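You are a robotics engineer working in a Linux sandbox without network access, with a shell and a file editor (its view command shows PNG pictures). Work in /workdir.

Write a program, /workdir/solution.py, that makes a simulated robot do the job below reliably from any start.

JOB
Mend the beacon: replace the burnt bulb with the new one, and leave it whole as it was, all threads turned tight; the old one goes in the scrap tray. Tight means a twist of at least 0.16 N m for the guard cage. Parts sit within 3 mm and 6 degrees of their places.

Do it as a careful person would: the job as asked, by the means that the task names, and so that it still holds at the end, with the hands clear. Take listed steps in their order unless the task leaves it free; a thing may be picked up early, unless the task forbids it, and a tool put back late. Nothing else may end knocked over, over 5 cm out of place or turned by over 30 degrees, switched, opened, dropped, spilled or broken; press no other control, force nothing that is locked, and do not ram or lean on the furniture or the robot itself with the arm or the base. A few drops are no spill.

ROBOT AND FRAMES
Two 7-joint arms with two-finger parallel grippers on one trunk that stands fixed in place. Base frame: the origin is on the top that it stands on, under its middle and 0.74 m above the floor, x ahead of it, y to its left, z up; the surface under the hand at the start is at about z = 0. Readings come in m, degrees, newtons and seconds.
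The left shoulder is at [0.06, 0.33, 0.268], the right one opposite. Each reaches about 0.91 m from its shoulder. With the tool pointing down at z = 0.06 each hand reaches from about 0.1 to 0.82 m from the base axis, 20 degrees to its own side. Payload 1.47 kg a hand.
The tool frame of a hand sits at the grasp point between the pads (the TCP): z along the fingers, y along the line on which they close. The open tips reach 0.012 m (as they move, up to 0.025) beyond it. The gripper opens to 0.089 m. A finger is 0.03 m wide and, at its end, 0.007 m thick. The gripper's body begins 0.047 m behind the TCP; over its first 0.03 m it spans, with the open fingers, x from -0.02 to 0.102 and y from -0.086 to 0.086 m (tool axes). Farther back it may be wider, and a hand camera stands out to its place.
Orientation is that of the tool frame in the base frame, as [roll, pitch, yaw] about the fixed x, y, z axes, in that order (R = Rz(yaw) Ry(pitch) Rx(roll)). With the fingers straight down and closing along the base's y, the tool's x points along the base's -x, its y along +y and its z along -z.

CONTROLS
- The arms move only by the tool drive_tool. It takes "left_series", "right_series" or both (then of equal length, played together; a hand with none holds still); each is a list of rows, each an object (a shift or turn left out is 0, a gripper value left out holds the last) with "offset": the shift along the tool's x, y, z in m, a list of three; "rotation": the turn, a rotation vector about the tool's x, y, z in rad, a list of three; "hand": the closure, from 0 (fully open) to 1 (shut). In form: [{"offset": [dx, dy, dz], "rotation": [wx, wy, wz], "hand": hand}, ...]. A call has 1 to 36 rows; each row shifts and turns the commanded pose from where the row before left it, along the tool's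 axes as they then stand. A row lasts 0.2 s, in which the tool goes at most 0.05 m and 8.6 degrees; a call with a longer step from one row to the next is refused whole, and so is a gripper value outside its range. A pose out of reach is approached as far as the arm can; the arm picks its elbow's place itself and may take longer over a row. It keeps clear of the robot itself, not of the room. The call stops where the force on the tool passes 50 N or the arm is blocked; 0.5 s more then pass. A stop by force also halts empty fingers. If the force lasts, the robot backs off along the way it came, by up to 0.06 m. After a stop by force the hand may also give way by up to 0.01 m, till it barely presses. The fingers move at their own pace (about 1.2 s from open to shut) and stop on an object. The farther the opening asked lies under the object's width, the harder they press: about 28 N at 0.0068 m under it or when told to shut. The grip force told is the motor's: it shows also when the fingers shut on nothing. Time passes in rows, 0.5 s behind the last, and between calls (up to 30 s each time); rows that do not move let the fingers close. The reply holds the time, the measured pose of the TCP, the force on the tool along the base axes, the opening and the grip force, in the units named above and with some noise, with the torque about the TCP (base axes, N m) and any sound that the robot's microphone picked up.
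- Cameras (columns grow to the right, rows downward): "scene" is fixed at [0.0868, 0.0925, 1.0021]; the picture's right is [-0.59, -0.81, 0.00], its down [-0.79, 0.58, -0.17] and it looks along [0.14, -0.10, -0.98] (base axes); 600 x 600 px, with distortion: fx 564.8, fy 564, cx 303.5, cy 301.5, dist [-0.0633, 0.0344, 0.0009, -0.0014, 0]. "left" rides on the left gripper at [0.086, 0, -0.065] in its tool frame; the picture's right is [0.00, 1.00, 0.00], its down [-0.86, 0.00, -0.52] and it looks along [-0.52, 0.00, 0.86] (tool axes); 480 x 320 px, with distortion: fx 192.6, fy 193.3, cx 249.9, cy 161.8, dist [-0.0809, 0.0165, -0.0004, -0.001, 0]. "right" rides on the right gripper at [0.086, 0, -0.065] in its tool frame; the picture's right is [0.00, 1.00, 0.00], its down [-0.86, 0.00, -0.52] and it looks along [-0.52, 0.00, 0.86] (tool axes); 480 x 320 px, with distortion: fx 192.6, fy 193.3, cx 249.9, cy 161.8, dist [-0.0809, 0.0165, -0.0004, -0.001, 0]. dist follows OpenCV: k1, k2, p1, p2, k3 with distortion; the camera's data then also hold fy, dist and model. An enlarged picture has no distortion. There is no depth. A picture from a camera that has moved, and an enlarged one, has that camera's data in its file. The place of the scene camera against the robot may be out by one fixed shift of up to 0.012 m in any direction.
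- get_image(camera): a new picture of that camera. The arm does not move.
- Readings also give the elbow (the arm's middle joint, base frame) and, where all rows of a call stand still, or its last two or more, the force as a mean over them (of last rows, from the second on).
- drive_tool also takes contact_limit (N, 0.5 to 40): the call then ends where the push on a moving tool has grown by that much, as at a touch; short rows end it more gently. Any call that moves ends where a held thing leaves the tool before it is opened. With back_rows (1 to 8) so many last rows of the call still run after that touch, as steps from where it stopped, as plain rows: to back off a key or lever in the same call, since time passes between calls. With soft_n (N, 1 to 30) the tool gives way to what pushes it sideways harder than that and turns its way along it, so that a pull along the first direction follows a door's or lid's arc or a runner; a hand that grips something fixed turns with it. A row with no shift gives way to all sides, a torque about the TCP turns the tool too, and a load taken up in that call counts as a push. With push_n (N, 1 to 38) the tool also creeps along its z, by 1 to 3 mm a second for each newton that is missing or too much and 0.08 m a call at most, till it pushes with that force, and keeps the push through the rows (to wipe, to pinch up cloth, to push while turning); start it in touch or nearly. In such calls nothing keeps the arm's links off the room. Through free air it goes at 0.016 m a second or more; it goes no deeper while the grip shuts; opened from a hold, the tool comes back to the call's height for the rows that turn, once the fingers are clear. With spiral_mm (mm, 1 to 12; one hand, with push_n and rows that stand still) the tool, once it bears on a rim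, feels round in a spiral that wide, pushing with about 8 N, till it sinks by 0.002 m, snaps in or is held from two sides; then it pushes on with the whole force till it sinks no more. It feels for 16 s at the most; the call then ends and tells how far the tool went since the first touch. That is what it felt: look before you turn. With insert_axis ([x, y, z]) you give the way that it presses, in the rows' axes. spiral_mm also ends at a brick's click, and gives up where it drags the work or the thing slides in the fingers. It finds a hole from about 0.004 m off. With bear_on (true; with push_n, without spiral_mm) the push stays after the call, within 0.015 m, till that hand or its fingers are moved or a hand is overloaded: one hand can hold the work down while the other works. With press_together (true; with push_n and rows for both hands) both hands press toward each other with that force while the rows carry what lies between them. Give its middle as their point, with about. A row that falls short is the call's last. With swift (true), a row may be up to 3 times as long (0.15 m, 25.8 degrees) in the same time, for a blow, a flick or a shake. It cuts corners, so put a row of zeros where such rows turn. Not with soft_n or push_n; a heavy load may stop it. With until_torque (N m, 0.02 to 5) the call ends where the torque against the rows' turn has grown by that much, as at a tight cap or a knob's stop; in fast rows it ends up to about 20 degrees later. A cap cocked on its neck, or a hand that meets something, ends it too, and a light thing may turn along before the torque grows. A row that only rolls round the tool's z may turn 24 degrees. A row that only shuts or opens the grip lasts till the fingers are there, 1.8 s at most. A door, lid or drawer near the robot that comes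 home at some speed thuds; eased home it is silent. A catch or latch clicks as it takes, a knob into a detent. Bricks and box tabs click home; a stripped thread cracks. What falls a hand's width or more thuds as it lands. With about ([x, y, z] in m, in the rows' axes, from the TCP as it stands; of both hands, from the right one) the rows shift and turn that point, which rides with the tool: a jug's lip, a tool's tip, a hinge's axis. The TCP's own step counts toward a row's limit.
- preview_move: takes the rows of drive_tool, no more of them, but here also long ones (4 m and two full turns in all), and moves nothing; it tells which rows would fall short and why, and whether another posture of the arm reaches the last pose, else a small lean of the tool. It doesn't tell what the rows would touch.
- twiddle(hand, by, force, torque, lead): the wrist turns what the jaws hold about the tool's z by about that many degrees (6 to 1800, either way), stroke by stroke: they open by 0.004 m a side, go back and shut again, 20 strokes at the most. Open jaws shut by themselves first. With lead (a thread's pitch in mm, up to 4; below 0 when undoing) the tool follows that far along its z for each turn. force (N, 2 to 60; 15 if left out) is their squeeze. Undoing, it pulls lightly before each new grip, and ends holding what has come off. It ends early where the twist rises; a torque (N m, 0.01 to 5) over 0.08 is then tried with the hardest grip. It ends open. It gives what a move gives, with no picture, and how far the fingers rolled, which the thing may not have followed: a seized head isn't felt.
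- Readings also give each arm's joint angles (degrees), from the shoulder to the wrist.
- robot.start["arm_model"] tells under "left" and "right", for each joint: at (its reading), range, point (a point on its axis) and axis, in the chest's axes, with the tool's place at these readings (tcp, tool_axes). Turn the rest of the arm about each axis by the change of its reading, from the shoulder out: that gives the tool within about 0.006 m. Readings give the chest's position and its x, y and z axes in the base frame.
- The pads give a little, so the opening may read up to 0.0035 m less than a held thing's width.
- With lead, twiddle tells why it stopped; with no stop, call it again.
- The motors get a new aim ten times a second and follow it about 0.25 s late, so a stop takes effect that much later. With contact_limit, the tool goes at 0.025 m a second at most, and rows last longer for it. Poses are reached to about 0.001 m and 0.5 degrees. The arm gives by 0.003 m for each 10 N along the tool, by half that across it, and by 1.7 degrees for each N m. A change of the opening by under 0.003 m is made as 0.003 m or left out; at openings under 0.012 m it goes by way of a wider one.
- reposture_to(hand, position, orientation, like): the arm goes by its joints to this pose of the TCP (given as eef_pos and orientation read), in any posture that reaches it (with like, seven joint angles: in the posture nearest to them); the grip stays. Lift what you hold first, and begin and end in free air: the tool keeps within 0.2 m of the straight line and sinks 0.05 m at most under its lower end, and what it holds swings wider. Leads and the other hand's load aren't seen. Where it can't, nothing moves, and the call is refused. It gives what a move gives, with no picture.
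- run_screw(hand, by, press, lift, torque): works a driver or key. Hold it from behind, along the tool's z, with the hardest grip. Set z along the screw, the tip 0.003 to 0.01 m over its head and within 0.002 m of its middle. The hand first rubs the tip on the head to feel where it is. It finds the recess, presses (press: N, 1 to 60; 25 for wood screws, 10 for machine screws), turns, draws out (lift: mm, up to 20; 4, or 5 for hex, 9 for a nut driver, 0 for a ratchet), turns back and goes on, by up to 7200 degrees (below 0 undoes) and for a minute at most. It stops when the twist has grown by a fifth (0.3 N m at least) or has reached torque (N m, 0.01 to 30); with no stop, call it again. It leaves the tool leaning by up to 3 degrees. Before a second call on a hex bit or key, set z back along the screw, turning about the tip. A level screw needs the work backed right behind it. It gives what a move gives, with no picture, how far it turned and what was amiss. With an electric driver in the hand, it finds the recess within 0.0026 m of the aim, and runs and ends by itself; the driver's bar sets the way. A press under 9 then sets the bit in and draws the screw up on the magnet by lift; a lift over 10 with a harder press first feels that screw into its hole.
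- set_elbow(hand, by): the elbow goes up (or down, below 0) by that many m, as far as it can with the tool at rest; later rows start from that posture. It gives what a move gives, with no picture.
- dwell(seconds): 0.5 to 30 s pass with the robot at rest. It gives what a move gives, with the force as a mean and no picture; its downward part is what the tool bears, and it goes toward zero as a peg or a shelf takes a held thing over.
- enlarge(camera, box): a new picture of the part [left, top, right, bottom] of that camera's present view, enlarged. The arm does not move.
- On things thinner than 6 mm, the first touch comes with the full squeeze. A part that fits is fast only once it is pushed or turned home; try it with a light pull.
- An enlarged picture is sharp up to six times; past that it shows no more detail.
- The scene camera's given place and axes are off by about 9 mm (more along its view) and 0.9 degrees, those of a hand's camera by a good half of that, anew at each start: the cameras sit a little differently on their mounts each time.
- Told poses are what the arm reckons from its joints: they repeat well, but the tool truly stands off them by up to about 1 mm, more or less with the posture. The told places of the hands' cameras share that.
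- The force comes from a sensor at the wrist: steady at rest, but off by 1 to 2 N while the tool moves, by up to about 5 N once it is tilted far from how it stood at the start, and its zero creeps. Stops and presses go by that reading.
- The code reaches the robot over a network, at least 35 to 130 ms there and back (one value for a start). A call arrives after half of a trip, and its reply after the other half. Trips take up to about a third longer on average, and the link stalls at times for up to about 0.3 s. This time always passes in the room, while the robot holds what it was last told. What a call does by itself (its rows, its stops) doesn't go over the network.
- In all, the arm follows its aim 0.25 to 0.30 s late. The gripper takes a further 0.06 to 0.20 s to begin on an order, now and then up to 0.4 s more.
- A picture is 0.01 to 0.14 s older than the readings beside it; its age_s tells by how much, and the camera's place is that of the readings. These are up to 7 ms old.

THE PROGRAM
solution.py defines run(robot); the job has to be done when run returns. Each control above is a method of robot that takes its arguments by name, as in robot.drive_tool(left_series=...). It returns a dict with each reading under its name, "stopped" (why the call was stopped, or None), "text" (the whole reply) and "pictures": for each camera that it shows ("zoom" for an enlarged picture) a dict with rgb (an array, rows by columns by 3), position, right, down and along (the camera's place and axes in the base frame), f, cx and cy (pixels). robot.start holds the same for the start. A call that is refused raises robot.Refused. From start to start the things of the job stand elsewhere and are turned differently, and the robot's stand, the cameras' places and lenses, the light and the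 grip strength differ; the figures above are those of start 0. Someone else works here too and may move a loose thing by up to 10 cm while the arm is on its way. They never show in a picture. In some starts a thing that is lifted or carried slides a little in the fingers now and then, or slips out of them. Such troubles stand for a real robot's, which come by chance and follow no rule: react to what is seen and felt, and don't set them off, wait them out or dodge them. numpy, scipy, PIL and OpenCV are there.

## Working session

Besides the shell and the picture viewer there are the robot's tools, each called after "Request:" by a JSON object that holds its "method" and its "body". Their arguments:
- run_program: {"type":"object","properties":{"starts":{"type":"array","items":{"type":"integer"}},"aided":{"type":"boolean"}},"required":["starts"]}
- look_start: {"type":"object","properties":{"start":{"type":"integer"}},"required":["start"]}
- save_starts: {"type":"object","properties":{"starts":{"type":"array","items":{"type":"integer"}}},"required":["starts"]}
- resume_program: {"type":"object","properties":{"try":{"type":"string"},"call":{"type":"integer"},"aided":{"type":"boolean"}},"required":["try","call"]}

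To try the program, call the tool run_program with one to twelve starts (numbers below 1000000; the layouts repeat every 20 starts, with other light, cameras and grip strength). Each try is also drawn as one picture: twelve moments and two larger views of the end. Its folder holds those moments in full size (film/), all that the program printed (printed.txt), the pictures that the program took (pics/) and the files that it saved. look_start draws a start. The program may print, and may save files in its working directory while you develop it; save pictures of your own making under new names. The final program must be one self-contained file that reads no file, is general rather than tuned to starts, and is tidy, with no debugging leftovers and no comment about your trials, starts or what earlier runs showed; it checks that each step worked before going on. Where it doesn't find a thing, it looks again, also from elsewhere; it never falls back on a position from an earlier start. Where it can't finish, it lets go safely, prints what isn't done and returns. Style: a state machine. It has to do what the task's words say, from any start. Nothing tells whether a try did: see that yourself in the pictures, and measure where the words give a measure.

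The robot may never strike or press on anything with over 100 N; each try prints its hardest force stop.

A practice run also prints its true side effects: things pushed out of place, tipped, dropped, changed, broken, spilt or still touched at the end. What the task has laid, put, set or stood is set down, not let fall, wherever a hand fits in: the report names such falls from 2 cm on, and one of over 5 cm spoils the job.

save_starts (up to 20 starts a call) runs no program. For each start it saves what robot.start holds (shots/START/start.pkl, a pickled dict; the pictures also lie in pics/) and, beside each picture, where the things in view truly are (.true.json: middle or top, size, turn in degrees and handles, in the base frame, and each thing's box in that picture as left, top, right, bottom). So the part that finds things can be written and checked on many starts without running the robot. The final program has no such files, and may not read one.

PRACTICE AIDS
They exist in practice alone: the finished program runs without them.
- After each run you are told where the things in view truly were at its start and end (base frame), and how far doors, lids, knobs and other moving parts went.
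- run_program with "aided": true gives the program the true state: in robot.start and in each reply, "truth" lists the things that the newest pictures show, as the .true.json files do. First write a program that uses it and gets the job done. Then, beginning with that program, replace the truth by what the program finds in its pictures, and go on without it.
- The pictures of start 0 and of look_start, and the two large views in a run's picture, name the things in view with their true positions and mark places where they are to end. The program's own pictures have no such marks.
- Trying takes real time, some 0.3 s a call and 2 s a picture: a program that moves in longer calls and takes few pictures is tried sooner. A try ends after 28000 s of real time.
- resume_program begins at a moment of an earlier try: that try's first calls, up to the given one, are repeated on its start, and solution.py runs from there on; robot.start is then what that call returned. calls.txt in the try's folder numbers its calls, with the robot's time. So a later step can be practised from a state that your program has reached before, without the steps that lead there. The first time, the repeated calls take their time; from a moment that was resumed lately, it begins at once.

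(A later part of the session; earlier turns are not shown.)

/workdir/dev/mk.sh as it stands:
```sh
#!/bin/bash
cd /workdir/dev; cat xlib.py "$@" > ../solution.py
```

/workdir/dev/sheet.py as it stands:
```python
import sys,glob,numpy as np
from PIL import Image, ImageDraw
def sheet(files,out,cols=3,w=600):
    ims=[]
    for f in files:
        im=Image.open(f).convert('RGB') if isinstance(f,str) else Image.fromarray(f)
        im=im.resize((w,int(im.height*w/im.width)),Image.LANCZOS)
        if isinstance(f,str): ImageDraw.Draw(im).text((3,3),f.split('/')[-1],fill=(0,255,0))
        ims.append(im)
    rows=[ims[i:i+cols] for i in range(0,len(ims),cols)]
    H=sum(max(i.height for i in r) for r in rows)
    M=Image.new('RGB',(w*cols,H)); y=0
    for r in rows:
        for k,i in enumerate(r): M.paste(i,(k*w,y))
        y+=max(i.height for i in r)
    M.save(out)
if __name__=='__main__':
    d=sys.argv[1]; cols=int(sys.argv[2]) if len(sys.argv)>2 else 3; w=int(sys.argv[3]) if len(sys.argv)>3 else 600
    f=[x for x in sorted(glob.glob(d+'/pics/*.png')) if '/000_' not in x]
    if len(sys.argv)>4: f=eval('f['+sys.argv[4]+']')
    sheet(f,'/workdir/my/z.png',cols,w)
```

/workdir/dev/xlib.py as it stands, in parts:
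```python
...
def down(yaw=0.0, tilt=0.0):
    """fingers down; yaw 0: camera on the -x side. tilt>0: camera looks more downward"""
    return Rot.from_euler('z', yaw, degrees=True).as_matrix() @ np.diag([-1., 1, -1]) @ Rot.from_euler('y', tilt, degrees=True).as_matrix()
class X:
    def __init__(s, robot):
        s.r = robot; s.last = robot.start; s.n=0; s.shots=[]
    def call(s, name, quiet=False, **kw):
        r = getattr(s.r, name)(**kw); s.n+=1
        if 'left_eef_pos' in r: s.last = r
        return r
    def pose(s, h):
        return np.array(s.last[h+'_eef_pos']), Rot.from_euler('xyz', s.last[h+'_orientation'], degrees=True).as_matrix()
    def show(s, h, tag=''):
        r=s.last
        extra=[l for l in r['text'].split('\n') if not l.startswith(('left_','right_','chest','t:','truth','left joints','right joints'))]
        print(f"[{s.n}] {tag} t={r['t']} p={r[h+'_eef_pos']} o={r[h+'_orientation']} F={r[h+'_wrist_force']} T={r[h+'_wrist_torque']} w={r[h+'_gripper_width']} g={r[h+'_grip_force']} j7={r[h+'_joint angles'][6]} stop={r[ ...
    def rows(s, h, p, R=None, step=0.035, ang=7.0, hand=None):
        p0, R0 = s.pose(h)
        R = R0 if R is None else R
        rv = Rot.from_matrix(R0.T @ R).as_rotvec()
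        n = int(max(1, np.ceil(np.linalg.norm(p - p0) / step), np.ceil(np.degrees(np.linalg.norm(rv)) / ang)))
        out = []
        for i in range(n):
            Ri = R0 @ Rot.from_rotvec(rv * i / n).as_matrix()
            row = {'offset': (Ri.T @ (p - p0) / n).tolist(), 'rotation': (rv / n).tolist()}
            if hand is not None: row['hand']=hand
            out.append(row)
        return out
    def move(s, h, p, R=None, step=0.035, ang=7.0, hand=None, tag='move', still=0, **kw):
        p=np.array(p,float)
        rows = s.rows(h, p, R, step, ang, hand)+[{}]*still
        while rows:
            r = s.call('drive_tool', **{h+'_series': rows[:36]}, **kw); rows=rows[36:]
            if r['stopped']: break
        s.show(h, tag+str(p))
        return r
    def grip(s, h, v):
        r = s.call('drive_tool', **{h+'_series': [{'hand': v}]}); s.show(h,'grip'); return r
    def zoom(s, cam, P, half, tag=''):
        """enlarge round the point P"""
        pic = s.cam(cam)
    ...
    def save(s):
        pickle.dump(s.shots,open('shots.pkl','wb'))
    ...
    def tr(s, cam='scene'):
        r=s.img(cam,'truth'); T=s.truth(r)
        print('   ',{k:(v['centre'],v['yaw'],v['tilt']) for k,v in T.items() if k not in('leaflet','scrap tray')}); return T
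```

```bash
cd /workdir && d=$(ls -d runs/* | tail -1); echo $d; head -c 3800 $d/printed.txt; python3 dev/sheet.py $d 3 600 -7:
```

```text
runs/006_start0
[1] move[0.29  0.05  0.185] t=158.3 p=[0.2897, 0.0497, 0.1848] o=[-179.7, 0.0, 150.2] F=[0.3, 0.2, -1.0] T=[-0.01, 0.05, 0.0] w=0.032 g=28.1 j7=168.6 stop=None []
[2] move[0.29 0.05 0.26] t=161.9 p=[0.2897, 0.0502, 0.2607] o=[179.7, 0.1, 149.8] F=[0.2, 0.4, -0.8] T=[-0.05, 0.02, 0.0] w=0.032 g=27.9 j7=167.5 stop=None []
[3] move[0.29 0.05 0.26] t=163.5 p=[0.2901, 0.0499, 0.2605] o=[179.8, -0.4, 173.7] F=[0.5, 0.2, -0.9] T=[-0.03, 0.06, 0.01] w=0.032 g=28.0 j7=175.3 stop=None ["left hand out of reach, approached as far as the arm can: row 5 (row 5: the arm would meet the robot's body; short by 0.0 m and 6.0 degrees)"]
    {'bulb': ([0.176, 0.198, 0.029], 89.0, 0), 'beacon dome': ([0.29, 0.05, 0.095], -90.0, 0), 'guard cage': ([0.29, 0.05, 0.199], 84.0, 1)}
[7] move[0.3  0.33 0.26] t=166.2 p=[0.2995, 0.33, 0.2584] o=[-179.7, 0.4, 179.8] F=[0.3, 0.4, -1.1] T=[-0.06, 0.03, 0.01] w=0.032 g=27.8 j7=145.0 stop=None []
[8] move[0.3   0.33  0.125] t=167.5 p=[0.2996, 0.3301, 0.1259] o=[179.8, -0.3, -179.7] F=[0.4, 0.4, -1.0] T=[-0.05, 0.05, 0.0] w=0.032 g=28.1 j7=144.6 stop=None []
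[9] move[0.3  0.33 0.1 ] t=170.0 p=[0.3001, 0.3302, 0.1105] o=[180.0, -0.3, -179.7] F=[0.0, 0.4, 0.8] T=[-0.1, -0.01, 0.0] w=0.032 g=27.8 j7=143.9 stop=stopped in row 10 (left hand): the force on the tool changed by as much as was asked; the commanded pose now lies on the row's line, as far along as the tool got ["stopped in row 10 (left hand): the force on the tool changed by as much as was asked; the commanded pose now lies on the row's line, as far along as the tool got"]
[10] grip t=171.2 p=[0.3001, 0.3302, 0.1105] o=[180.0, -0.3, -179.7] F=[0.4, 0.3, 0.7] T=[-0.04, 0.04, 0.01] w=0.0531 g=0.1 j7=143.9 stop=None []
[11] move[0.3  0.33 0.2 ] t=172.4 p=[0.2995, 0.3295, 0.1996] o=[180.0, 0.2, 179.8] F=[0.4, 0.3, 0.5] T=[-0.04, 0.05, 0.0] w=0.0531 g=0.1 j7=145.2 stop=None []
[12] move[0.29 0.05 0.2 ] t=174.4 p=[0.2913, 0.0934, 0.2005] o=[179.8, 0.2, 179.8] F=[0.3, 0.2, 0.6] T=[-0.04, 0.03, -0.01] w=0.0713 g=0.1 j7=175.5 stop=None ["left hand out of reach, approached as far as the arm can: row 7 (row 7: the arm would meet the robot's body; short by 0.009 m and 0.0 degrees)"]
[14] move[0.29  0.05  0.122] t=175.2 p=[0.2915, 0.0936, 0.1996] o=[180.0, 0.2, 179.8] F=[0.5, 0.5, 0.7] T=[-0.07, 0.05, 0.0] w=0.0713 g=0.1 j7=175.3 stop=None ["left hand out of reach, approached as far as the arm can: row 1 (row 1: the arm would meet the robot's body; short by 0.017 m and 0.0 degrees)"]
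[15] grip t=176.4 p=[0.2915, 0.0936, 0.1995] o=[180.0, 0.2, 179.8] F=[0.6, 0.3, 0.6] T=[-0.03, 0.07, -0.01] w=0.0432 g=0.0 j7=175.3 stop=None []
[16] move[0.29 0.05 0.21] t=177.2 p=[0.2915, 0.0936, 0.1995] o=[180.0, 0.2, 179.8] F=[0.5, 0.3, 0.7] T=[-0.04, 0.07, 0.0] w=0.0432 g=0.1 j7=175.3 stop=None ["left hand out of reach, approached as far as the arm can: row 1 (row 1: the arm would meet the robot's body; short by 0.005 m and 0.0 degrees)"]
[18] move[0.39 0.27 0.21] t=179.1 p=[0.39, 0.2707, 0.2102] o=[-179.8, 0.1, 179.8] F=[0.5, 0.0, 0.7] T=[0.0, 0.07, 0.0] w=0.0432 g=0.2 j7=149.6 stop=None []
[19] move[0.39 0.27 0.08] t=180.5 p=[0.3895, 0.2698, 0.079] o=[179.8, -0.4, -179.8] F=[0.4, 0.1, 0.7] T=[-0.01, 0.05, 0.0] w=0.0432 g=0.1 j7=145.3 stop=None []
[20] move[0.39  0.27  0.055] t=183.7 p=[0.3897, 0.2697, 0.0558] o=[-179.9, 0.2, -179.8] F=[0.5, 0.3, 0.7] T=[-0.04, 0.07, 0.01] w=0.0432 g=0.1 j7=143.4 stop=None []
[21] grip t=185.1 p=[0.3897, 0.2697, 0.0558] o=[-179.9, 0.2, -179.8] F=[0.5, 0.4, 0.6] T=[-0.05, 0.07, 0.0] w=0.0713 g=0.1 j7=143.4 stop=None []
[22] move[0.39 0.27 0.2 ] t=186.7 p=[0.39, 0.2705, 0.1997] o=[-179.9, 0.2, 179.8] F=[0.7, 0.2, 0.6] T=[-0.03, 0.09, 0.0] w=0.0713 g=0.1 j7=149.3 stop=None []
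[23] move[0.29 0.05 0.16] t=188.7 p=[0.3057, 0.0845, 0.166] o=[179.9, 0.2, 179.8] F
```

View /workdir/my/z.png

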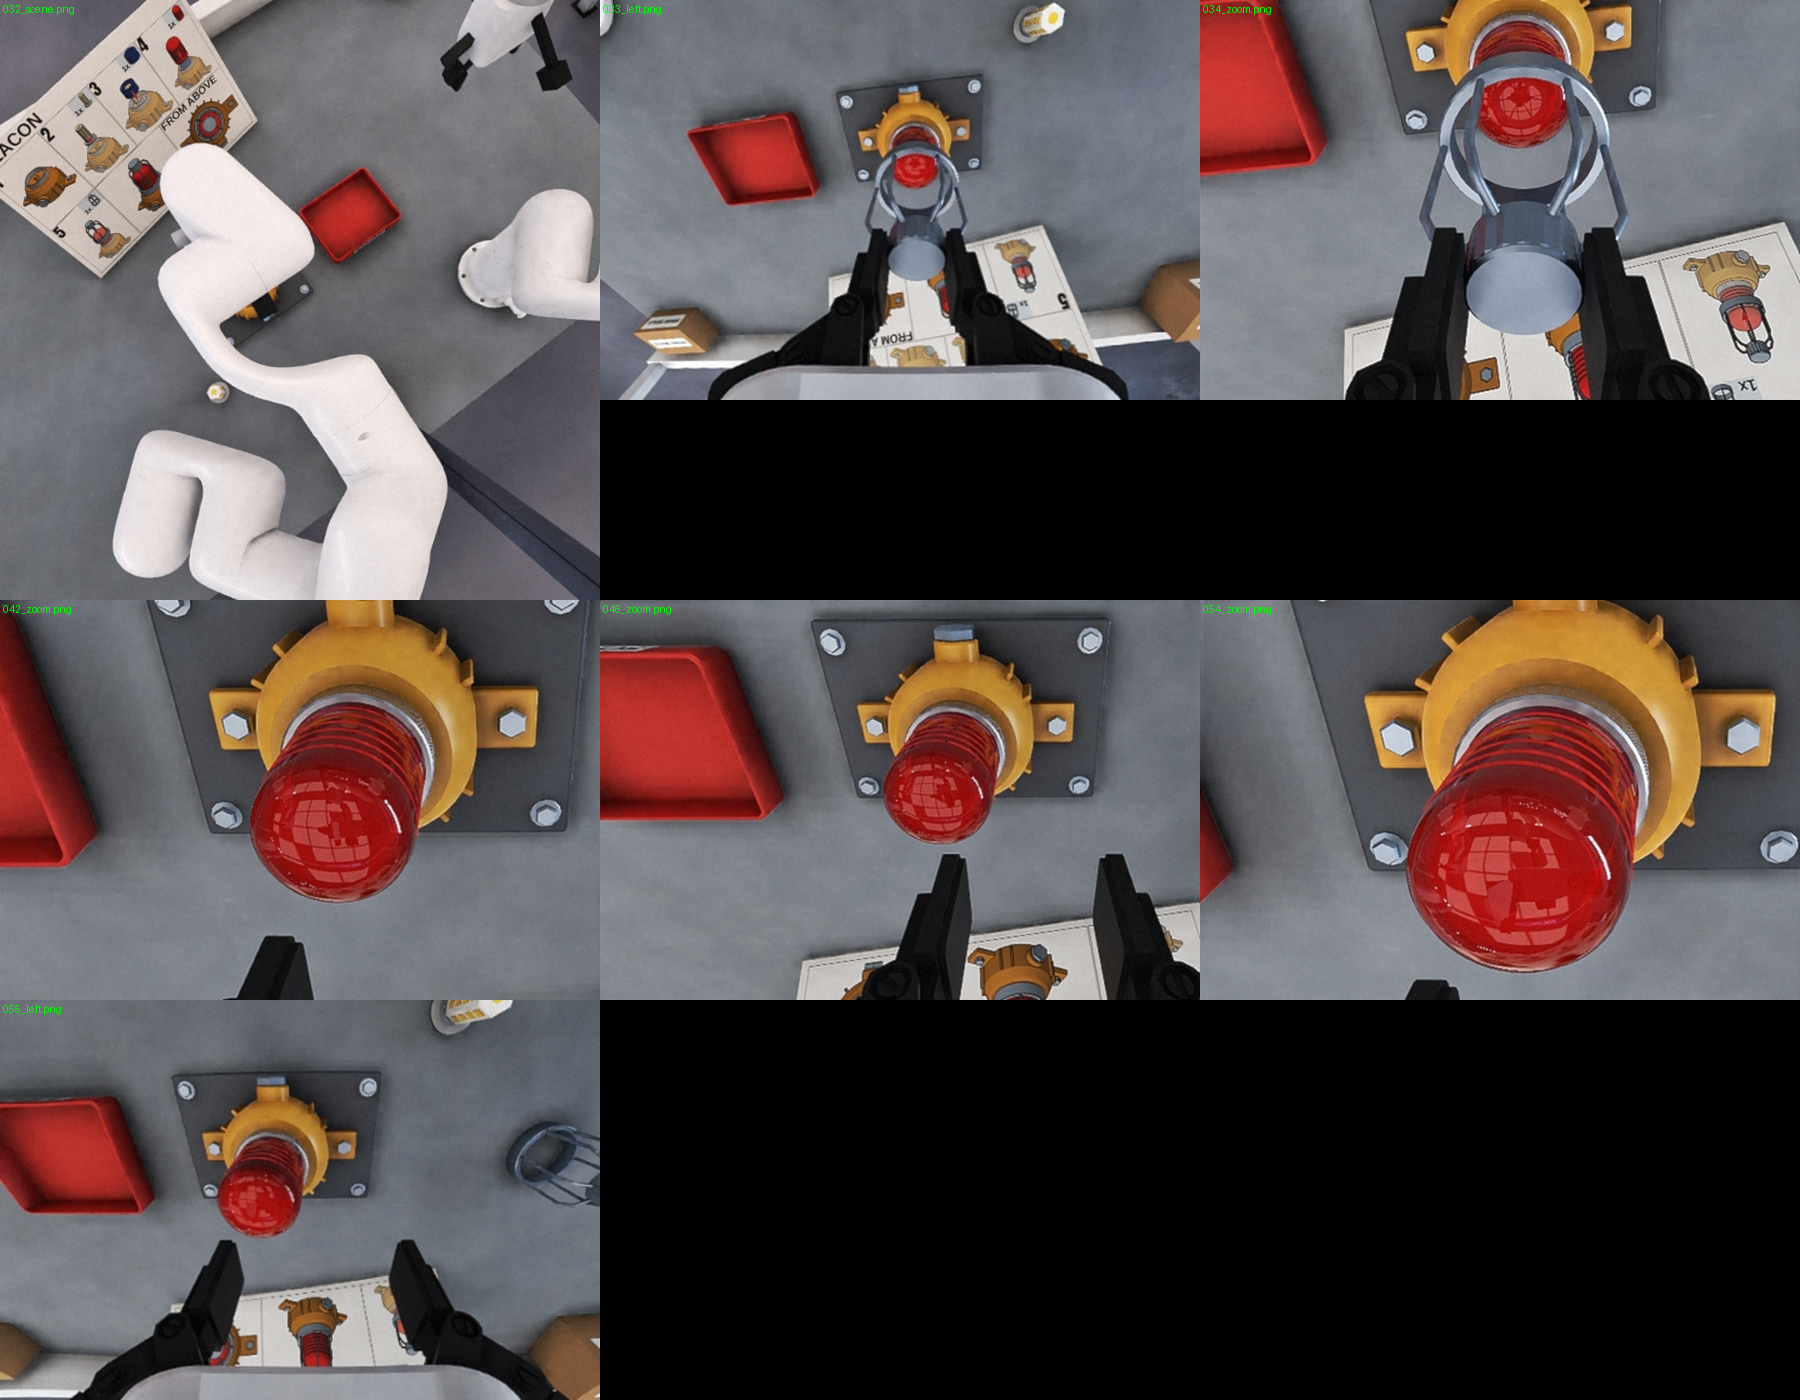

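```bash
cd /workdir/dev && cat >> xlib.py <<'EOF'
    def roll(s,h,deg,dz=0.0,per=20,tag='roll',**kw):
        n=int(np.ceil(abs(deg)/per))
        r=s.call('drive_tool',**{h+'_series':[{'rotation':[0,0,np.radians(deg)/n],'offset':[0,0,dz/n]}]*n},**kw); s.show(h,tag); return r
EOF
python3 - <<'EOF'
s=open('/workdir/dev/xlib.py').read()
s=s.replace("""stop={r['stopped']} {extra}")""","""stop={(r['stopped'] or '')[:90]} {[e[:150] for e in extra if e!=r['stopped']]}")""")
open('/workdir/dev/xlib.py','w').write(s)
EOF
cat > e4.py <<'EOF'
def run(robot):
    x=X(robot); h='left'
    c=np.array([0.29,0.05])
    x.move(h,[0.33,0.2,0.25],down(0))
    x.roll(h,360)
    x.move(h,[*c,0.2],down(0),hand=0.2)
    x.move(h,[*c,0.122],down(0),step=0.02)
    x.grip(h,0.52)
    x.move(h,[*c,0.21],down(0),step=0.005,contact_limit=15)
    x.zoom(h,[*c,0.14],0.07,'dome held')
    pk=np.array([0.39,0.27])
    x.move(h,[*pk,0.21],down(0))
    x.move(h,[*pk,0.08],down(0))
    x.move(h,[*pk,0.055],down(0),step=0.002,contact_limit=3)
    x.grip(h,0.2)
    x.move(h,[*pk,0.2],down(0))
    x.move(h,[*c,0.16],down(0),hand=0.1)
    x.zoom(h,[*c,0.08],0.05,'sleeve')
    x.move(h,[c[0]+0.086,c[1],0.16],down(0),hand=0.1)
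    x.zoom(h,[*c,0.08],0.04,'sleeve')
    x.move(h,[c[0]-0.05,c[1],0.12],down(0),hand=0.0)
    x.zoom(h,[*c,0.08],0.05,'sleeve')
    T=x.tr(h); print(T)
    x.save()
EOF
./mk.sh e4.py; tail -3 ../runs/006_start0/calls.txt
```

```text
42 188.7 s drive_tool
43 188.7 s enlarge
44 188.8 s get_image
```

Request:
{"method": "resume_program", "body": {"try": "runs/006_start0", "call": 30, "aided": true}}

```text
start 0: the program ran to its end; ended at 203 s after 19 calls; force stops 0; side effects: none; picture: runs/007_start0/film.png
truly, at the start (base frame, m): bulb middle [0.176, 0.198, 0.029], turned 89.0 degrees; beacon dome middle [0.29, 0.05, 0.095], turned -90.0 degrees; guard cage middle [0.29, 0.05, 0.106], turned -90.0 degrees; scrap tray top [0.3, -0.18, 0.004], turned -90.0 degrees; scrap tray middle [0.3, -0.18, 0.015], turned -90.0 degrees; leaflet middle [0.611, 0.071, 0.133], turned -78.0 degrees
truly, at the end (base frame, m): bulb middle [0.176, 0.198, 0.029], turned 89.0 degrees; holding collar middle [0.29, 0.05, 0.075], turned -90.0 degrees; beacon dome middle [0.39, 0.269, 0.037], turned -90.0 degrees; guard cage middle [0.3, 0.331, 0.048], turned 94.0 degrees; burnt bulb middle [0.29, 0.05, 0.087], turned -90.0 degrees; scrap tray top [0.3, -0.18, 0.004], turned -90.0 degrees; scrap tray middle [0.3, -0.18, 0.015], turned -90.0 degrees; leaflet middle [0.611, 0.071, 0.133], turned -78.0 degrees
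160.5 stop= []
[9] move[0.39 0.27 0.08] t=191.6 p=[0.3899, 0.2698, 0.0799] o=[-179.9, 0.0, 179.8] F=[0.1, 0.5, -0.2] T=[-0.07, 0.0, 0.01] w=0.0508 g=27.6 j7=-163.9 stop= []
[10] move[0.39  0.27  0.055] t=194.2 p=[0.3906, 0.2694, 0.0637] o=[-179.9, 0.1, -179.7] F=[0.2, 0.4, 1.0] T=[-0.09, 0.06, 0.0] w=0.0508 g=26.7 j7=-164.8 stop=stopped in row 11 (left hand): the force on the tool changed by as much as was asked; the  []
[11] grip t=195.4 p=[0.3906, 0.2695, 0.0637] o=[-179.9, 0.1, -179.7] F=[0.4, 0.2, 0.9] T=[-0.03, 0.04, 0.0] w=0.0713 g=0.0 j7=-164.8 stop= []
[12] move[0.39 0.27 0.2 ] t=196.8 p=[0.3893, 0.2696, 0.2003] o=[179.9, 0.2, -179.8] F=[0.6, 0.3, 0.6] T=[-0.03, 0.08, 0.0] w=0.0713 g=0.1 j7=-160.0 stop= []
[13] move[0.29 0.05 0.16] t=199.6 p=[0.2901, 0.0521, 0.16] o=[-179.8, -0.1, 179.8] F=[0.4, 0.2, 1.2] T=[-0.03, 0.05, 0.0] w=0.08 g=0.0 j7=-130.3 stop= []
[15] move[0.376 0.05  0.16 ] t=201.7 p=[0.3747, 0.0489, 0.1595] o=[179.9, -0.4, 179.8] F=[0.3, 0.2, 0.4] T=[-0.03, 0.03, 0.01] w=0.08 g=0.1 j7=-138.5 stop= []
[17] move[0.24 0.05 0.12] t=203.3 p=[0.2402, 0.0494, 0.1195] o=[179.9, 0.5, -179.6] F=[0.3, -0.3, 0.5] T=[0.01, 0.03, 0.0] w=0.0888 g=0.1 j7=-123.5 stop= []
    {'bulb': ([0.176, 0.198, 0.029], 89.0, 0), 'holding collar': ([0.29, 0.05, 0.075], -90.0, 0), 'beacon dome': ([0.39, 0.269, 0.037], -90.0, 0), 'guard cage': ([0.3, 0.331, 0.048], 94.0, 0), 'burnt bulb': ([0.29, 0.05, 0.087], -90.0, 0)}
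{'bulb': {'name': 'bulb', 'centre': [0.176, 0.198, 0.029], 'size': [0.038, 0.038, 0.058], 'yaw': 89.0, 'tilt': 0, 'foot_top_z': [0.0, 0.058]}, 'holding collar': {'name': 'holding collar', 'centre': [0.29, 0.05, 0.075], 'size': [0.041, 0.041, 0.026], 'yaw': -90.0, 'tilt': 0, 'foot_top_z': [0.062, 0.088]}, 'beacon dome': {'name': 'beacon dome', 'centre': [0.39, 0.269, 0.037], 'size': [0.051, 0.051, 0.074], 'yaw': -90.0, 'tilt': 0, 'foot_top_z': [0.0, 0.074]}, 'guard cage': {'name': 'guard cage', 'centre': [0.3, 0.331, 0.048], 'size': [0.068, 0.068, 0.096], 'yaw': 94.0, 'tilt': 0, 'foot_top_z': [0.0, 0.096]}, 'burnt bulb': {'name': 'burnt bulb', 'centre': [0.29, 0.05, 0.087], 'size': [0.038, 0.038, 0.058], 'yaw': -90.0, 'tilt': 0, 'foot_top_z': [0.058, 0.116]}, 'scrap tray': {'name': 'scrap tray', 'centre': [0.3, -0.18, 0.015], 'size': [0.15, 0.12, 0.03], 'yaw': -90.0, 'tilt': 0, 'foot_top_z': [0.0, 0.03]}, 'leaflet': {'name': 'leaflet', 'centre': [0.611, 0.071, 0.133], 'size': [0.42, 0.193, 0.265], 'yaw': -78.0, 'tilt': 0, 'foot_top_z': [0.0, 0.265]}}
```

```bash
cd /workdir && d=$(ls -d runs/* | tail -1); echo $d; head -c 1500 $d/printed.txt; python3 dev/sheet.py $d 2 800 -5:-1
```

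```text
runs/007_start0
[1] move[0.33 0.2  0.25] t=174.0 p=[0.3297, 0.1999, 0.2504] o=[179.8, -0.1, 179.9] F=[0.4, 0.4, 0.7] T=[-0.06, 0.05, 0.0] w=0.0531 g=0.1 j7=162.9 stop= []
[2] roll t=178.2 p=[0.3296, 0.2004, 0.2503] o=[-180.0, 0.0, 179.5] F=[0.4, 0.3, 0.7] T=[-0.04, 0.05, 0.0] w=0.0531 g=0.1 j7=-148.3 stop= []
[3] move[0.29 0.05 0.2 ] t=179.8 p=[0.29, 0.0485, 0.2006] o=[179.9, -0.2, -179.9] F=[0.2, -0.1, 0.9] T=[-0.02, 0.01, 0.0] w=0.0713 g=0.0 j7=-130.0 stop= []
[4] move[0.29  0.05  0.122] t=181.2 p=[0.2908, 0.0504, 0.1214] o=[-179.8, -0.2, -179.6] F=[0.3, 0.4, 0.9] T=[-0.05, 0.04, 0.0] w=0.0713 g=0.1 j7=-130.1 stop= []
[5] grip t=183.1 p=[0.2908, 0.0505, 0.1215] o=[-179.8, -0.1, -179.6] F=[0.2, 0.4, 1.1] T=[-0.05, 0.04, 0.0] w=0.0508 g=27.2 j7=-130.1 stop= []
[6] move[0.29 0.05 0.21] t=187.3 p=[0.2897, 0.0515, 0.2096] o=[179.9, 0.2, 179.9] F=[0.4, 0.0, -0.1] T=[0.0, 0.05, -0.01] w=0.0508 g=27.5 j7=-130.2 stop= []
[8] move[0.39 0.27 0.21] t=190.2 p=[0.3905, 0.2689, 0.2105] o=[180.0, 0.0, 179.8] F=[0.5, 0.2, 0.1] T=[-0.03, 0.05, 0.01] w=0.0508 g=26.8 j7=-160.5 stop= []
[9] move[0.39 0.27 0.08] t=191.6 p=[0.3899, 0.2698, 0.0799] o=[-179.9, 0.0, 179.8] F=[0.1, 0.5, -0.2] T=[-0.07, 0.0, 0.01] w=0.0508 g=27.6 j7=-163.9 stop= []
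[10] move[0.39  0.27  0.055] t=194.2 p=[0.3906, 0.2694, 0.0637] o=[-179.9, 0.1, -179.7] F=[0.2, 0.4, 1.0] T=[-0.09, 0.06, 0.0] w=0.0508 g=26.7 j7=-164.8 stop=stopped in row 11 (left hand): the force on the tool changed by as much as was asked; the  []
[11] grip t=195.4 p=[
```

View /workdir/my/z.png

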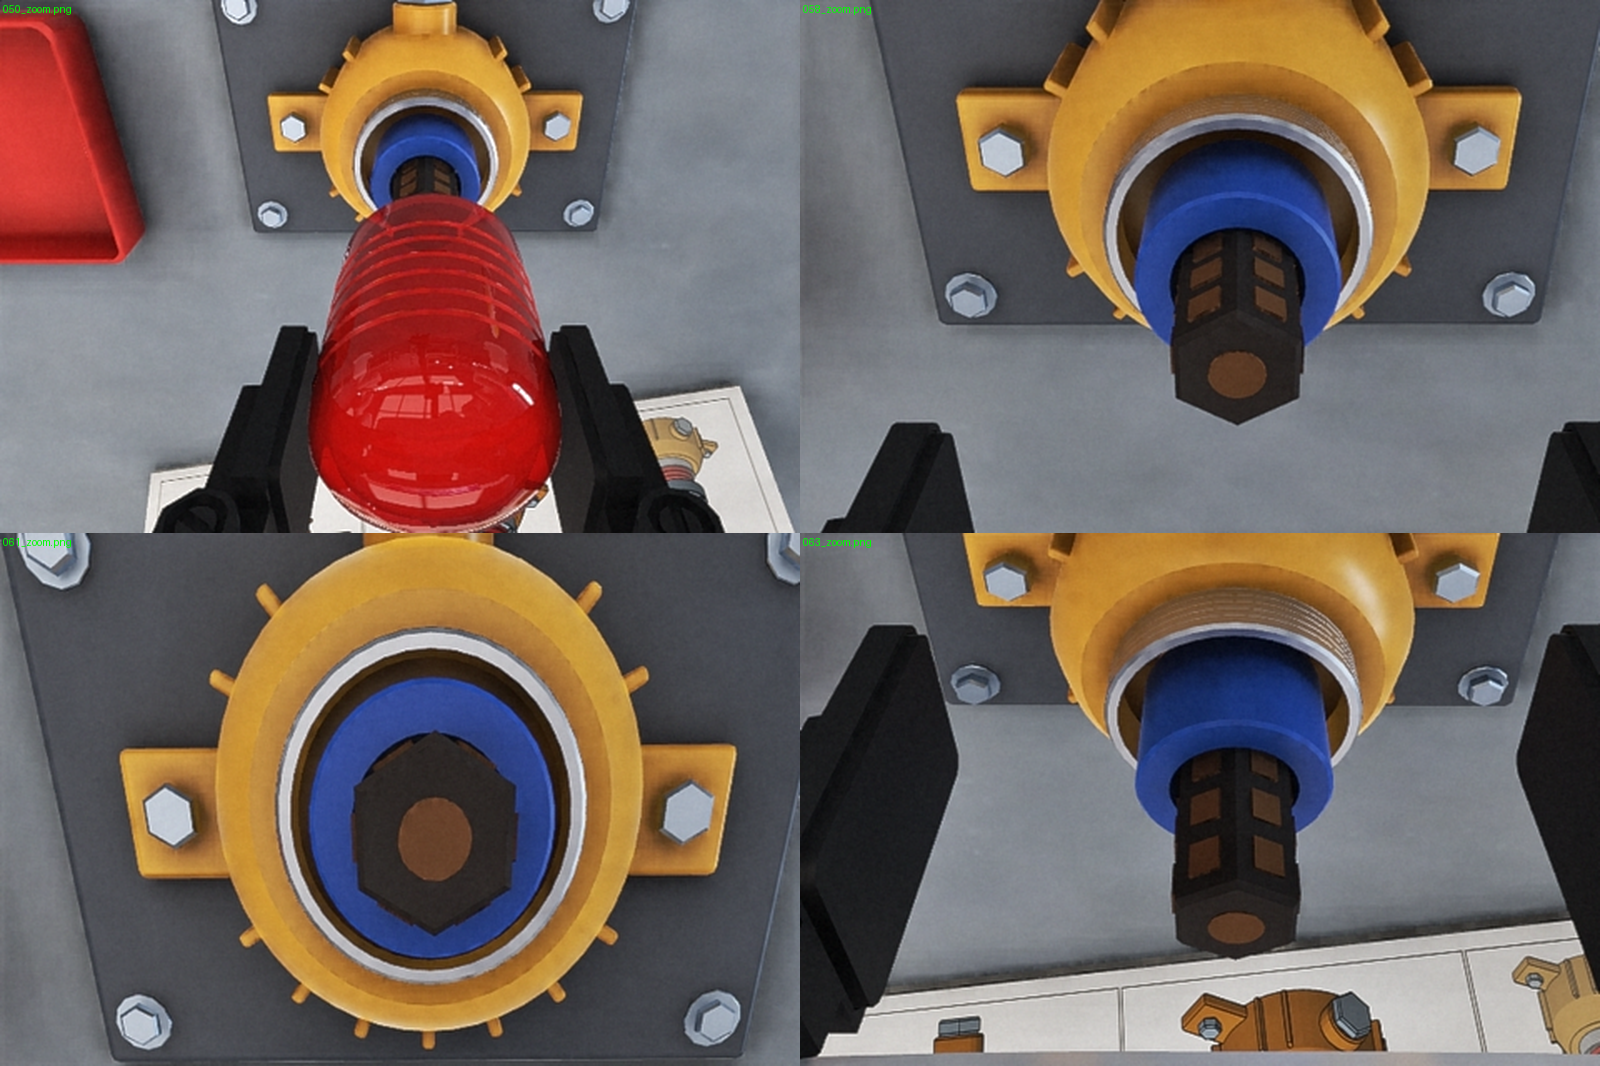

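```bash
cd /workdir/dev && cat > e5.py <<'EOF'
def run(robot):
    x=X(robot); h='left'
    c=np.array([0.29,0.05])
    x.move(h,[*c,0.2],down(0))
    def D(rows,tag,**kw):
        x.call('drive_tool',left_series=rows,**kw); r=x.last
        print(tag,r['t'],r['left_eef_pos'],r['left_orientation'],r['left_joint angles'])
    D([{}],'still'); D([{}],'still'); D([{}]*5,'still5');D([{}]*15,'still15')
    x.call('dwell',seconds=2); x.show(h,'dwell')
    for k in range(3):
        D([{'offset':[0,0.03,0]}]*4,'+y'); D([{}]*2,'still')
        D([{'offset':[0,-0.03,0]}]*4,'-y'); D([{}]*2,'still')
    for k in range(2):
        D([{'offset':[0,0,-0.02]}]*3,'up'); D([{'offset':[0,0,0.02]}]*3,'dn')
    for k in range(5): D([{'offset':[0,0.0003,0]}],'+.3y')
    for k in range(5): D([{'offset':[0,-0.0003,0]}],'-.3y')
    for k in range(4): D([{'offset':[0,0,0.002]}]*3,'+6z')
EOF
./mk.sh e5.py; tail -1 ../runs/007_start0/calls.txt
```

```text
49 203.4 s get_image
```

Request:
{"method": "resume_program", "body": {"try": "runs/007_start0", "call": 45, "aided": true}}

```text
start 0: the program ran to its end; ended at 248 s after 36 calls; force stops 0; side effects: none; picture: runs/008_start0/film.png
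truly, at the start (base frame, m): bulb middle [0.176, 0.198, 0.029], turned 89.0 degrees; beacon dome middle [0.29, 0.05, 0.095], turned -90.0 degrees; guard cage middle [0.29, 0.05, 0.106], turned -90.0 degrees; scrap tray top [0.3, -0.18, 0.004], turned -90.0 degrees; scrap tray middle [0.3, -0.18, 0.015], turned -90.0 degrees; leaflet middle [0.611, 0.071, 0.133], turned -78.0 degrees
truly, at the end (base frame, m): bulb middle [0.176, 0.198, 0.029], turned 89.0 degrees; holding collar middle [0.29, 0.05, 0.075], turned -90.0 degrees; beacon dome middle [0.39, 0.269, 0.037], turned -90.0 degrees; guard cage middle [0.3, 0.331, 0.048], turned 94.0 degrees; burnt bulb middle [0.29, 0.05, 0.087], turned -90.0 degrees; scrap tray top [0.3, -0.18, 0.004], turned -90.0 degrees; scrap tray middle [0.3, -0.18, 0.015], turned -90.0 degrees; leaflet middle [0.611, 0.071, 0.133], turned -78.0 degrees
0.2] [179.9, 0.3, -179.6] [42.6, -37.9, -6.9, 154.4, -5.0, 63.2, -140.2]
-y 224.2 [0.2909, 0.0503, 0.1998] [179.9, 0.3, -179.6] [49.1, -18.9, 1.4, 140.9, 0.2, 57.9, -129.3]
still 225.9 [0.2901, 0.0493, 0.1997] [179.9, 0.3, -179.7] [49.2, -18.9, 1.5, 140.9, 0.2, 57.9, -129.2]
+y 227.3 [0.2899, 0.1698, 0.1994] [-179.9, 0.3, -179.6] [42.9, -37.9, -7.2, 154.6, -5.1, 62.9, -140.2]
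still 228.3 [0.2899, 0.1696, 0.1993] [179.9, 0.3, -179.6] [42.9, -37.8, -7.1, 154.4, -5.2, 63.0, -140.0]
-y 229.9 [0.2903, 0.0495, 0.1997] [179.9, 0.3, -179.7] [49.4, -18.9, 1.3, 140.9, 0.1, 57.9, -129.1]
still 230.8 [0.2903, 0.0494, 0.1998] [179.9, 0.3, -179.6] [49.4, -18.9, 1.3, 140.9, 0.2, 57.9, -129.1]
up 232.1 [0.2901, 0.0498, 0.2597] [-180.0, 0.3, -179.6] [49.4, -22.1, 1.2, 133.5, 0.2, 68.4, -129.2]
dn 233.2 [0.29, 0.0496, 0.2] [179.9, 0.3, -179.7] [49.3, -18.9, 1.4, 140.8, 0.2, 58.0, -129.1]
up 234.4 [0.2898, 0.0499, 0.2594] [180.0, 0.3, -179.6] [49.2, -22.1, 1.4, 133.5, 0.3, 68.4, -129.2]
dn 235.6 [0.29, 0.0493, 0.1999] [179.9, 0.3, -179.7] [49.2, -18.9, 1.5, 140.9, 0.2, 57.9, -129.2]
+.3y 236.4 [0.29, 0.0495, 0.2] [179.9, 0.3, -179.7] [49.2, -19.0, 1.5, 140.9, 0.3, 57.9, -129.2]
+.3y 237.2 [0.2906, 0.0505, 0.1999] [179.9, 0.3, -179.6] [49.1, -19.0, 1.4, 141.0, 0.2, 57.9, -129.3]
+.3y 238.0 [0.2906, 0.0504, 0.1999] [179.9, 0.3, -179.7] [49.1, -19.0, 1.4, 141.0, 0.2, 57.9, -129.3]
+.3y 238.8 [0.2906, 0.0504, 0.1999] [179.9, 0.3, -179.7] [49.1, -19.0, 1.4, 141.0, 0.2, 57.9, -129.3]
+.3y 239.6 [0.2906, 0.0504, 0.1999] [179.9, 0.3, -179.7] [49.1, -19.0, 1.4, 141.0, 0.2, 57.9, -129.3]
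-.3y 240.4 [0.2906, 0.0504, 0.1999] [179.9, 0.3, -179.7] [49.1, -19.0, 1.4, 141.0, 0.2, 57.9, -129.3]
-.3y 241.2 [0.2906, 0.0504, 0.1999] [179.9, 0.3, -179.7] [49.1, -19.0, 1.4, 141.0, 0.2, 57.9, -129.3]
-.3y 242.0 [0.2906, 0.0504, 0.1999] [179.9, 0.3, -179.7] [49.1, -19.0, 1.4, 141.0, 0.2, 57.9, -129.3]
-.3y 242.8 [0.2906, 0.0504, 0.1999] [179.9, 0.3, -179.7] [49.1, -19.0, 1.4, 141.0, 0.2, 57.9, -129.3]
-.3y 243.5 [0.2899, 0.0494, 0.1999] [179.9, 0.3, -179.7] [49.2, -19.0, 1.5, 140.9, 0.3, 57.9, -129.1]
+6z 244.9 [0.2902, 0.0499, 0.1931] [179.9, 0.2, -179.6] [49.1, -18.4, 1.5, 141.6, 0.2, 56.8, -129.2]
+6z 246.1 [0.2901, 0.0494, 0.1877] [179.9, 0.3, -179.7] [49.2, -18.0, 1.6, 142.1, 0.2, 55.7, -129.2]
+6z 247.3 [0.2901, 0.0494, 0.1819] [179.9, 0.3, -179.7] [49.1, -17.4, 1.6, 142.8, 0.2, 54.6, -129.1]
+6z 248.5 [0.2901, 0.0495, 0.1756] [179.9, 0.3, -179.7] [49.1, -16.9, 1.6, 143.4, 0.2, 53.4, -129.1]
```

```bash
cd /workdir && d=$(ls -d runs/* | tail -1); echo $d; head -c 1900 $d/printed.txt
```

```text
runs/008_start0
[1] move[0.29 0.05 0.2 ] t=203.6 p=[0.2903, 0.0494, 0.1997] o=[179.7, 0.2, 179.9] F=[0.4, 0.0, 0.7] T=[0.01, 0.04, 0.0] w=0.08 g=0.1 j7=-129.7 stop= []
still 204.4 [0.2903, 0.0494, 0.1996] [179.7, 0.2, 179.9] [48.7, -18.7, 2.0, 140.7, 0.4, 58.0, -129.7]
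still 205.2 [0.2903, 0.0494, 0.1997] [179.7, 0.2, 179.9] [48.7, -18.7, 2.0, 140.7, 0.4, 58.0, -129.7]
still5 206.8 [0.2903, 0.0494, 0.1996] [179.7, 0.2, 179.9] [48.7, -18.7, 2.0, 140.7, 0.4, 58.0, -129.7]
still15 210.4 [0.2903, 0.0494, 0.1997] [179.7, 0.2, 179.9] [48.7, -18.7, 2.0, 140.7, 0.4, 58.0, -129.7]
[6] dwell t=213.0 p=[0.2903, 0.0494, 0.1997] o=[179.7, 0.2, 179.9] F=[0.5, 0.0, 0.5] T=[-0.01, 0.06, 0.0] w=0.08 g=0.0 j7=-129.7 stop= []
+y 214.4 [0.2902, 0.1697, 0.1992] [-179.9, 0.3, -179.7] [42.4, -37.9, -6.8, 154.6, -4.8, 62.9, -140.5]
still 215.3 [0.2901, 0.169, 0.1994] [179.9, 0.3, -179.6] [42.4, -37.7, -6.6, 154.4, -4.8, 63.0, -140.3]
-y 217.7 [0.2908, 0.0498, 0.1995] [179.9, 0.3, -179.6] [48.8, -18.9, 1.7, 140.9, 0.3, 57.8, -129.4]
still 219.4 [0.2908, 0.0497, 0.1995] [179.9, 0.3, -179.7] [48.8, -18.9, 1.7, 140.9, 0.3, 57.8, -129.4]
+y 221.0 [0.2895, 0.1704, 0.1999] [-180.0, 0.3, -179.6] [42.6, -38.0, -6.9, 154.6, -5.0, 63.1, -140.2]
still 222.0 [0.2896, 0.1699, 0.2] [179.9, 0.3, -179.6] [42.6, -37.9, -6.9, 154.4, -5.0, 63.2, -140.2]
-y 224.2 [0.2909, 0.0503, 0.1998] [179.9, 0.3, -179.6] [49.1, -18.9, 1.4, 140.9, 0.2, 57.9, -129.3]
still 225.9 [0.2901, 0.0493, 0.1997] [179.9, 0.3, -179.7] [49.2, -18.9, 1.5, 140.9, 0.2, 57.9, -129.2]
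+y 227.3 [0.2899, 0.1698, 0.1994] [-179.9, 0.3, -179.6] [42.9, -37.9, -7.2, 154.6, -5.1, 62.9, -140.2]
still 228.3 [0.2899, 0.1696, 0.1993] [179.9, 0.3, -179.6] [42.9, -37.8, -7.1, 154.4, -5.2, 63.0, -140.0]
-y 229.9 [0.2903, 0.0495, 0.1997] [179.9, 0.3, -179.7] [49.4, -18.9, 1.3, 140.9, 0.1, 57.9, -129.1]
still 230.8 [0.2903, 0.0494, 0.1998] [179.9, 0.3, -179.6] [49.4, -18.9, 1
```

```bash
cd /workdir/dev && python3 - <<'EOF'
s=open('/workdir/dev/xlib.py').read()
s=s.replace("s.n=0; s.shots=[]","s.n=0; s.shots=[]; s.cmd={h:s.pose(h) for h in ('left','right')}")
s=s.replace("p0, R0 = s.pose(h)\n        R = R0","p0, R0 = s.cmd[h]\n        R = R0")
s=s.replace("""            if r['stopped']: break
""","""            if r['stopped']: break
        p0,R0=s.cmd[h]; R=R0 if R is None else R
        if r['stopped']:
            d=(p-p0)/np.linalg.norm(p-p0); p1=p0+d*((s.pose(h)[0]-p0)@d); s.cmd[h]=(p1,R)
        elif 'out of reach' in r['text']: s.cmd[h]=s.pose(h)
        else: s.cmd[h]=(p,R)
""")
s=s.replace("""]*n},**kw); s.show(h,tag); return r""","""]*n},**kw); s.show(h,tag)
        p,R=s.cmd[h]
        if r['stopped']:
            a=Rot.from_matrix(R.T@s.pose(h)[1]).as_rotvec()[2]
            s.cmd[h]=(np.array([p[0],p[1],s.pose(h)[0][2]]),R@Rot.from_rotvec([0,0,a]).as_matrix())
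        else: s.cmd[h]=(p+R[:,2]*dz,R@Rot.from_euler('z',deg,degrees=True).as_matrix())
        return r""")
open('/workdir/dev/xlib.py','w').write(s)
EOF
cat > e6.py <<'EOF'
def run(robot):
    x=X(robot); h='left'
    x.cmd[h]=(np.array([0.29,0.0498,0.176]),Rot.from_euler('xyz',[179.9,0.3,-179.65],degrees=True).as_matrix())
    c=np.array([0.29,0.05])
    x.move(h,[*c,0.15],down(0),hand=0.3)
    x.move(h,[*c,0.099],down(0),step=0.01,contact_limit=5)
    x.grip(h,0.63)
    x.zoom(h,[*c,0.08],0.05,'collar grip')
    x.move(h,[*c,0.165],down(0),step=0.005,contact_limit=15)
    x.zoom(h,[*c,0.13],0.05,'collar held')
    pk=np.array([0.42,0.17])
    x.move(h,[*pk,0.165],down(0))
    x.move(h,[*pk,0.05],down(0))
    x.move(h,[*pk,0.03],down(0),step=0.002,contact_limit=3)
    x.grip(h,0.3)
    x.move(h,[*pk,0.1],down(0))
    x.zoom(h,[*pk,0.02],0.04,'collar down')
    x.move(h,[*pk,0.17],down(0))
    x.move(h,[*c,0.17],down(0),hand=0.5)
    x.zoom(h,[*c,0.08],0.05,'bulb')
    x.move(h,[*c,0.112],down(0),step=0.01,contact_limit=5)
    x.grip(h,0.85)
    x.move(h,[*c,0.15],down(0),step=0.002,contact_limit=15)
    x.move(h,[*c,0.18],down(0),step=0.01,contact_limit=15)
    x.zoom(h,[*c,0.11],0.07,'bulb held')
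    T=x.tr(h)
    pk=np.array([0.3,-0.18])
    x.move(h,[*pk,0.18],down(0))
    x.move(h,[*pk,0.075],down(0))
    x.move(h,[*pk,0.05],down(0),step=0.002,contact_limit=3)
    x.grip(h,0.5)
    x.move(h,[*pk,0.16],down(0))
    x.move(h,[*c,0.12],down(0),hand=0.)
    x.zoom(h,[*c,0.06],0.04,'pin')
    x.move(h,[c[0]+0.086,c[1],0.14],down(0))
    x.zoom(h,[*c,0.06],0.035,'pin')
    x.move(h,[c[0]-0.05,c[1],0.11],down(0))
    x.zoom(h,[*c,0.06],0.04,'pin')
    T=x.tr(h)
    x.save()
EOF
./mk.sh e6.py; tail -1 ../runs/008_start0/calls.txt
```

```text
81 248.5 s drive_tool
```

Request:
{"method": "resume_program", "body": {"try": "runs/008_start0", "call": 81, "aided": true}}

```text
start 0: the program ran to its end; ended at 295 s after 33 calls; force stops 0; side effects: none; picture: runs/009_start0/film.png
truly, at the start (base frame, m): bulb middle [0.176, 0.198, 0.029], turned 89.0 degrees; beacon dome middle [0.29, 0.05, 0.095], turned -90.0 degrees; guard cage middle [0.29, 0.05, 0.106], turned -90.0 degrees; scrap tray top [0.3, -0.18, 0.004], turned -90.0 degrees; scrap tray middle [0.3, -0.18, 0.015], turned -90.0 degrees; leaflet middle [0.611, 0.071, 0.133], turned -78.0 degrees
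truly, at the end (base frame, m): bulb middle [0.176, 0.198, 0.029], turned 89.0 degrees; holding collar middle [0.42, 0.17, 0.013], turned -80.0 degrees; beacon dome middle [0.39, 0.269, 0.037], turned -90.0 degrees; guard cage middle [0.3, 0.331, 0.048], turned 94.0 degrees; burnt bulb middle [0.299, -0.181, 0.033], turned -90.0 degrees; scrap tray top [0.3, -0.18, 0.004], turned -90.0 degrees; scrap tray middle [0.3, -0.18, 0.015], turned -90.0 degrees; leaflet middle [0.611, 0.071, 0.133], turned -78.0 degrees
-0.01, 0.03, 0.0] w=0.0444 g=0.1 j7=-130.7 stop= []
[16] move[0.29  0.05  0.112] t=271.6 p=[0.2904, 0.0495, 0.1117] o=[180.0, -0.2, 179.7] F=[0.2, 0.2, 0.7] T=[-0.03, 0.03, 0.01] w=0.0444 g=0.1 j7=-130.7 stop= []
[17] grip t=273.5 p=[0.2903, 0.0495, 0.1118] o=[180.0, -0.2, 179.7] F=[-0.1, 0.4, 0.8] T=[-0.05, -0.01, 0.01] w=0.0216 g=27.0 j7=-130.6 stop= []
[18] move[0.29 0.05 0.15] t=277.9 p=[0.2903, 0.0502, 0.1496] o=[180.0, -0.2, 179.7] F=[0.2, 0.2, 0.0] T=[-0.03, 0.02, 0.0] w=0.0216 g=26.9 j7=-130.9 stop= []
[19] move[0.29 0.05 0.18] t=279.7 p=[0.2903, 0.05, 0.1803] o=[180.0, -0.2, 179.7] F=[0.0, 0.3, 0.2] T=[-0.04, 0.0, 0.0] w=0.0216 g=27.7 j7=-131.0 stop= []
    {'bulb': ([0.176, 0.198, 0.029], 89.0, 0), 'holding collar': ([0.42, 0.17, 0.013], -80.0, 0), 'beacon dome': ([0.39, 0.269, 0.037], -90.0, 0), 'guard cage': ([0.3, 0.331, 0.048], 94.0, 0), 'burnt bulb': ([0.29, 0.05, 0.156], -90.0, 0)}
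[22] move[ 0.3  -0.18  0.18] t=282.6 p=[0.3008, -0.18, 0.1806] o=[180.0, -0.2, 179.8] F=[0.1, 0.4, -0.1] T=[-0.06, 0.0, 0.0] w=0.0216 g=27.4 j7=-112.4 stop= []
[23] move[ 0.3   -0.18   0.075] t=284.6 p=[0.2992, -0.1807, 0.075] o=[180.0, -0.2, 179.7] F=[0.1, 0.0, 0.1] T=[0.0, 0.01, 0.0] w=0.0216 g=28.0 j7=-111.3 stop= []
[24] move[ 0.3  -0.18  0.05] t=287.4 p=[0.2994, -0.181, 0.0577] o=[180.0, -0.2, 179.7] F=[0.2, -0.2, 1.2] T=[0.03, 0.03, 0.0] w=0.0216 g=27.6 j7=-110.9 stop=stopped in row 11 (left hand): the force on the tool changed by as much as was asked; the  []
[25] grip t=288.6 p=[0.2994, -0.181, 0.0576] o=[180.0, -0.2, 179.7] F=[0.2, 0.3, 0.6] T=[-0.03, 0.02, 0.0] w=0.0444 g=0.1 j7=-110.9 stop= []
[26] move[ 0.3  -0.18  0.16] t=289.9 p=[0.2994, -0.1802, 0.1599] o=[180.0, -0.2, 179.7] F=[0.1, 0.4, 0.6] T=[-0.05, 0.0, 0.0] w=0.0444 g=0.0 j7=-112.1 stop= []
[27] move[0.29 0.05 0.12] t=291.9 p=[0.29, 0.0498, 0.1199] o=[-179.8, -0.1, 179.7] F=[0.3, 0.5, 0.3] T=[-0.07, 0.03, 0.01] w=0.0888 g=0.0 j7=-131.5 stop= []
[29] move[0.376 0.05  0.14 ] t=293.2 p=[0.3766, 0.0502, 0.14] o=[180.0, -0.3, 179.7] F=[0.7, 0.2, 0.4] T=[-0.02, 0.09, 0.0] w=0.0888 g=0.1 j7=-139.1 stop= []
[31] move[0.24 0.05 0.11] t=294.6 p=[0.2396, 0.0499, 0.1103] o=[-180.0, 0.1, 179.7] F=[0.1, 0.2, 0.5] T=[-0.02, 0.01, 0.0] w=0.0888 g=0.0 j7=-125.4 stop= []
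    {'bulb': ([0.176, 0.198, 0.029], 89.0, 0), 'holding collar': ([0.42, 0.17, 0.013], -80.0, 0), 'beacon dome': ([0.39, 0.269, 0.037], -90.0, 0), 'guard cage': ([0.3, 0.331, 0.048], 94.0, 0), 'burnt bulb': ([0.299, -0.181, 0.033], -90.0, 0)}
```

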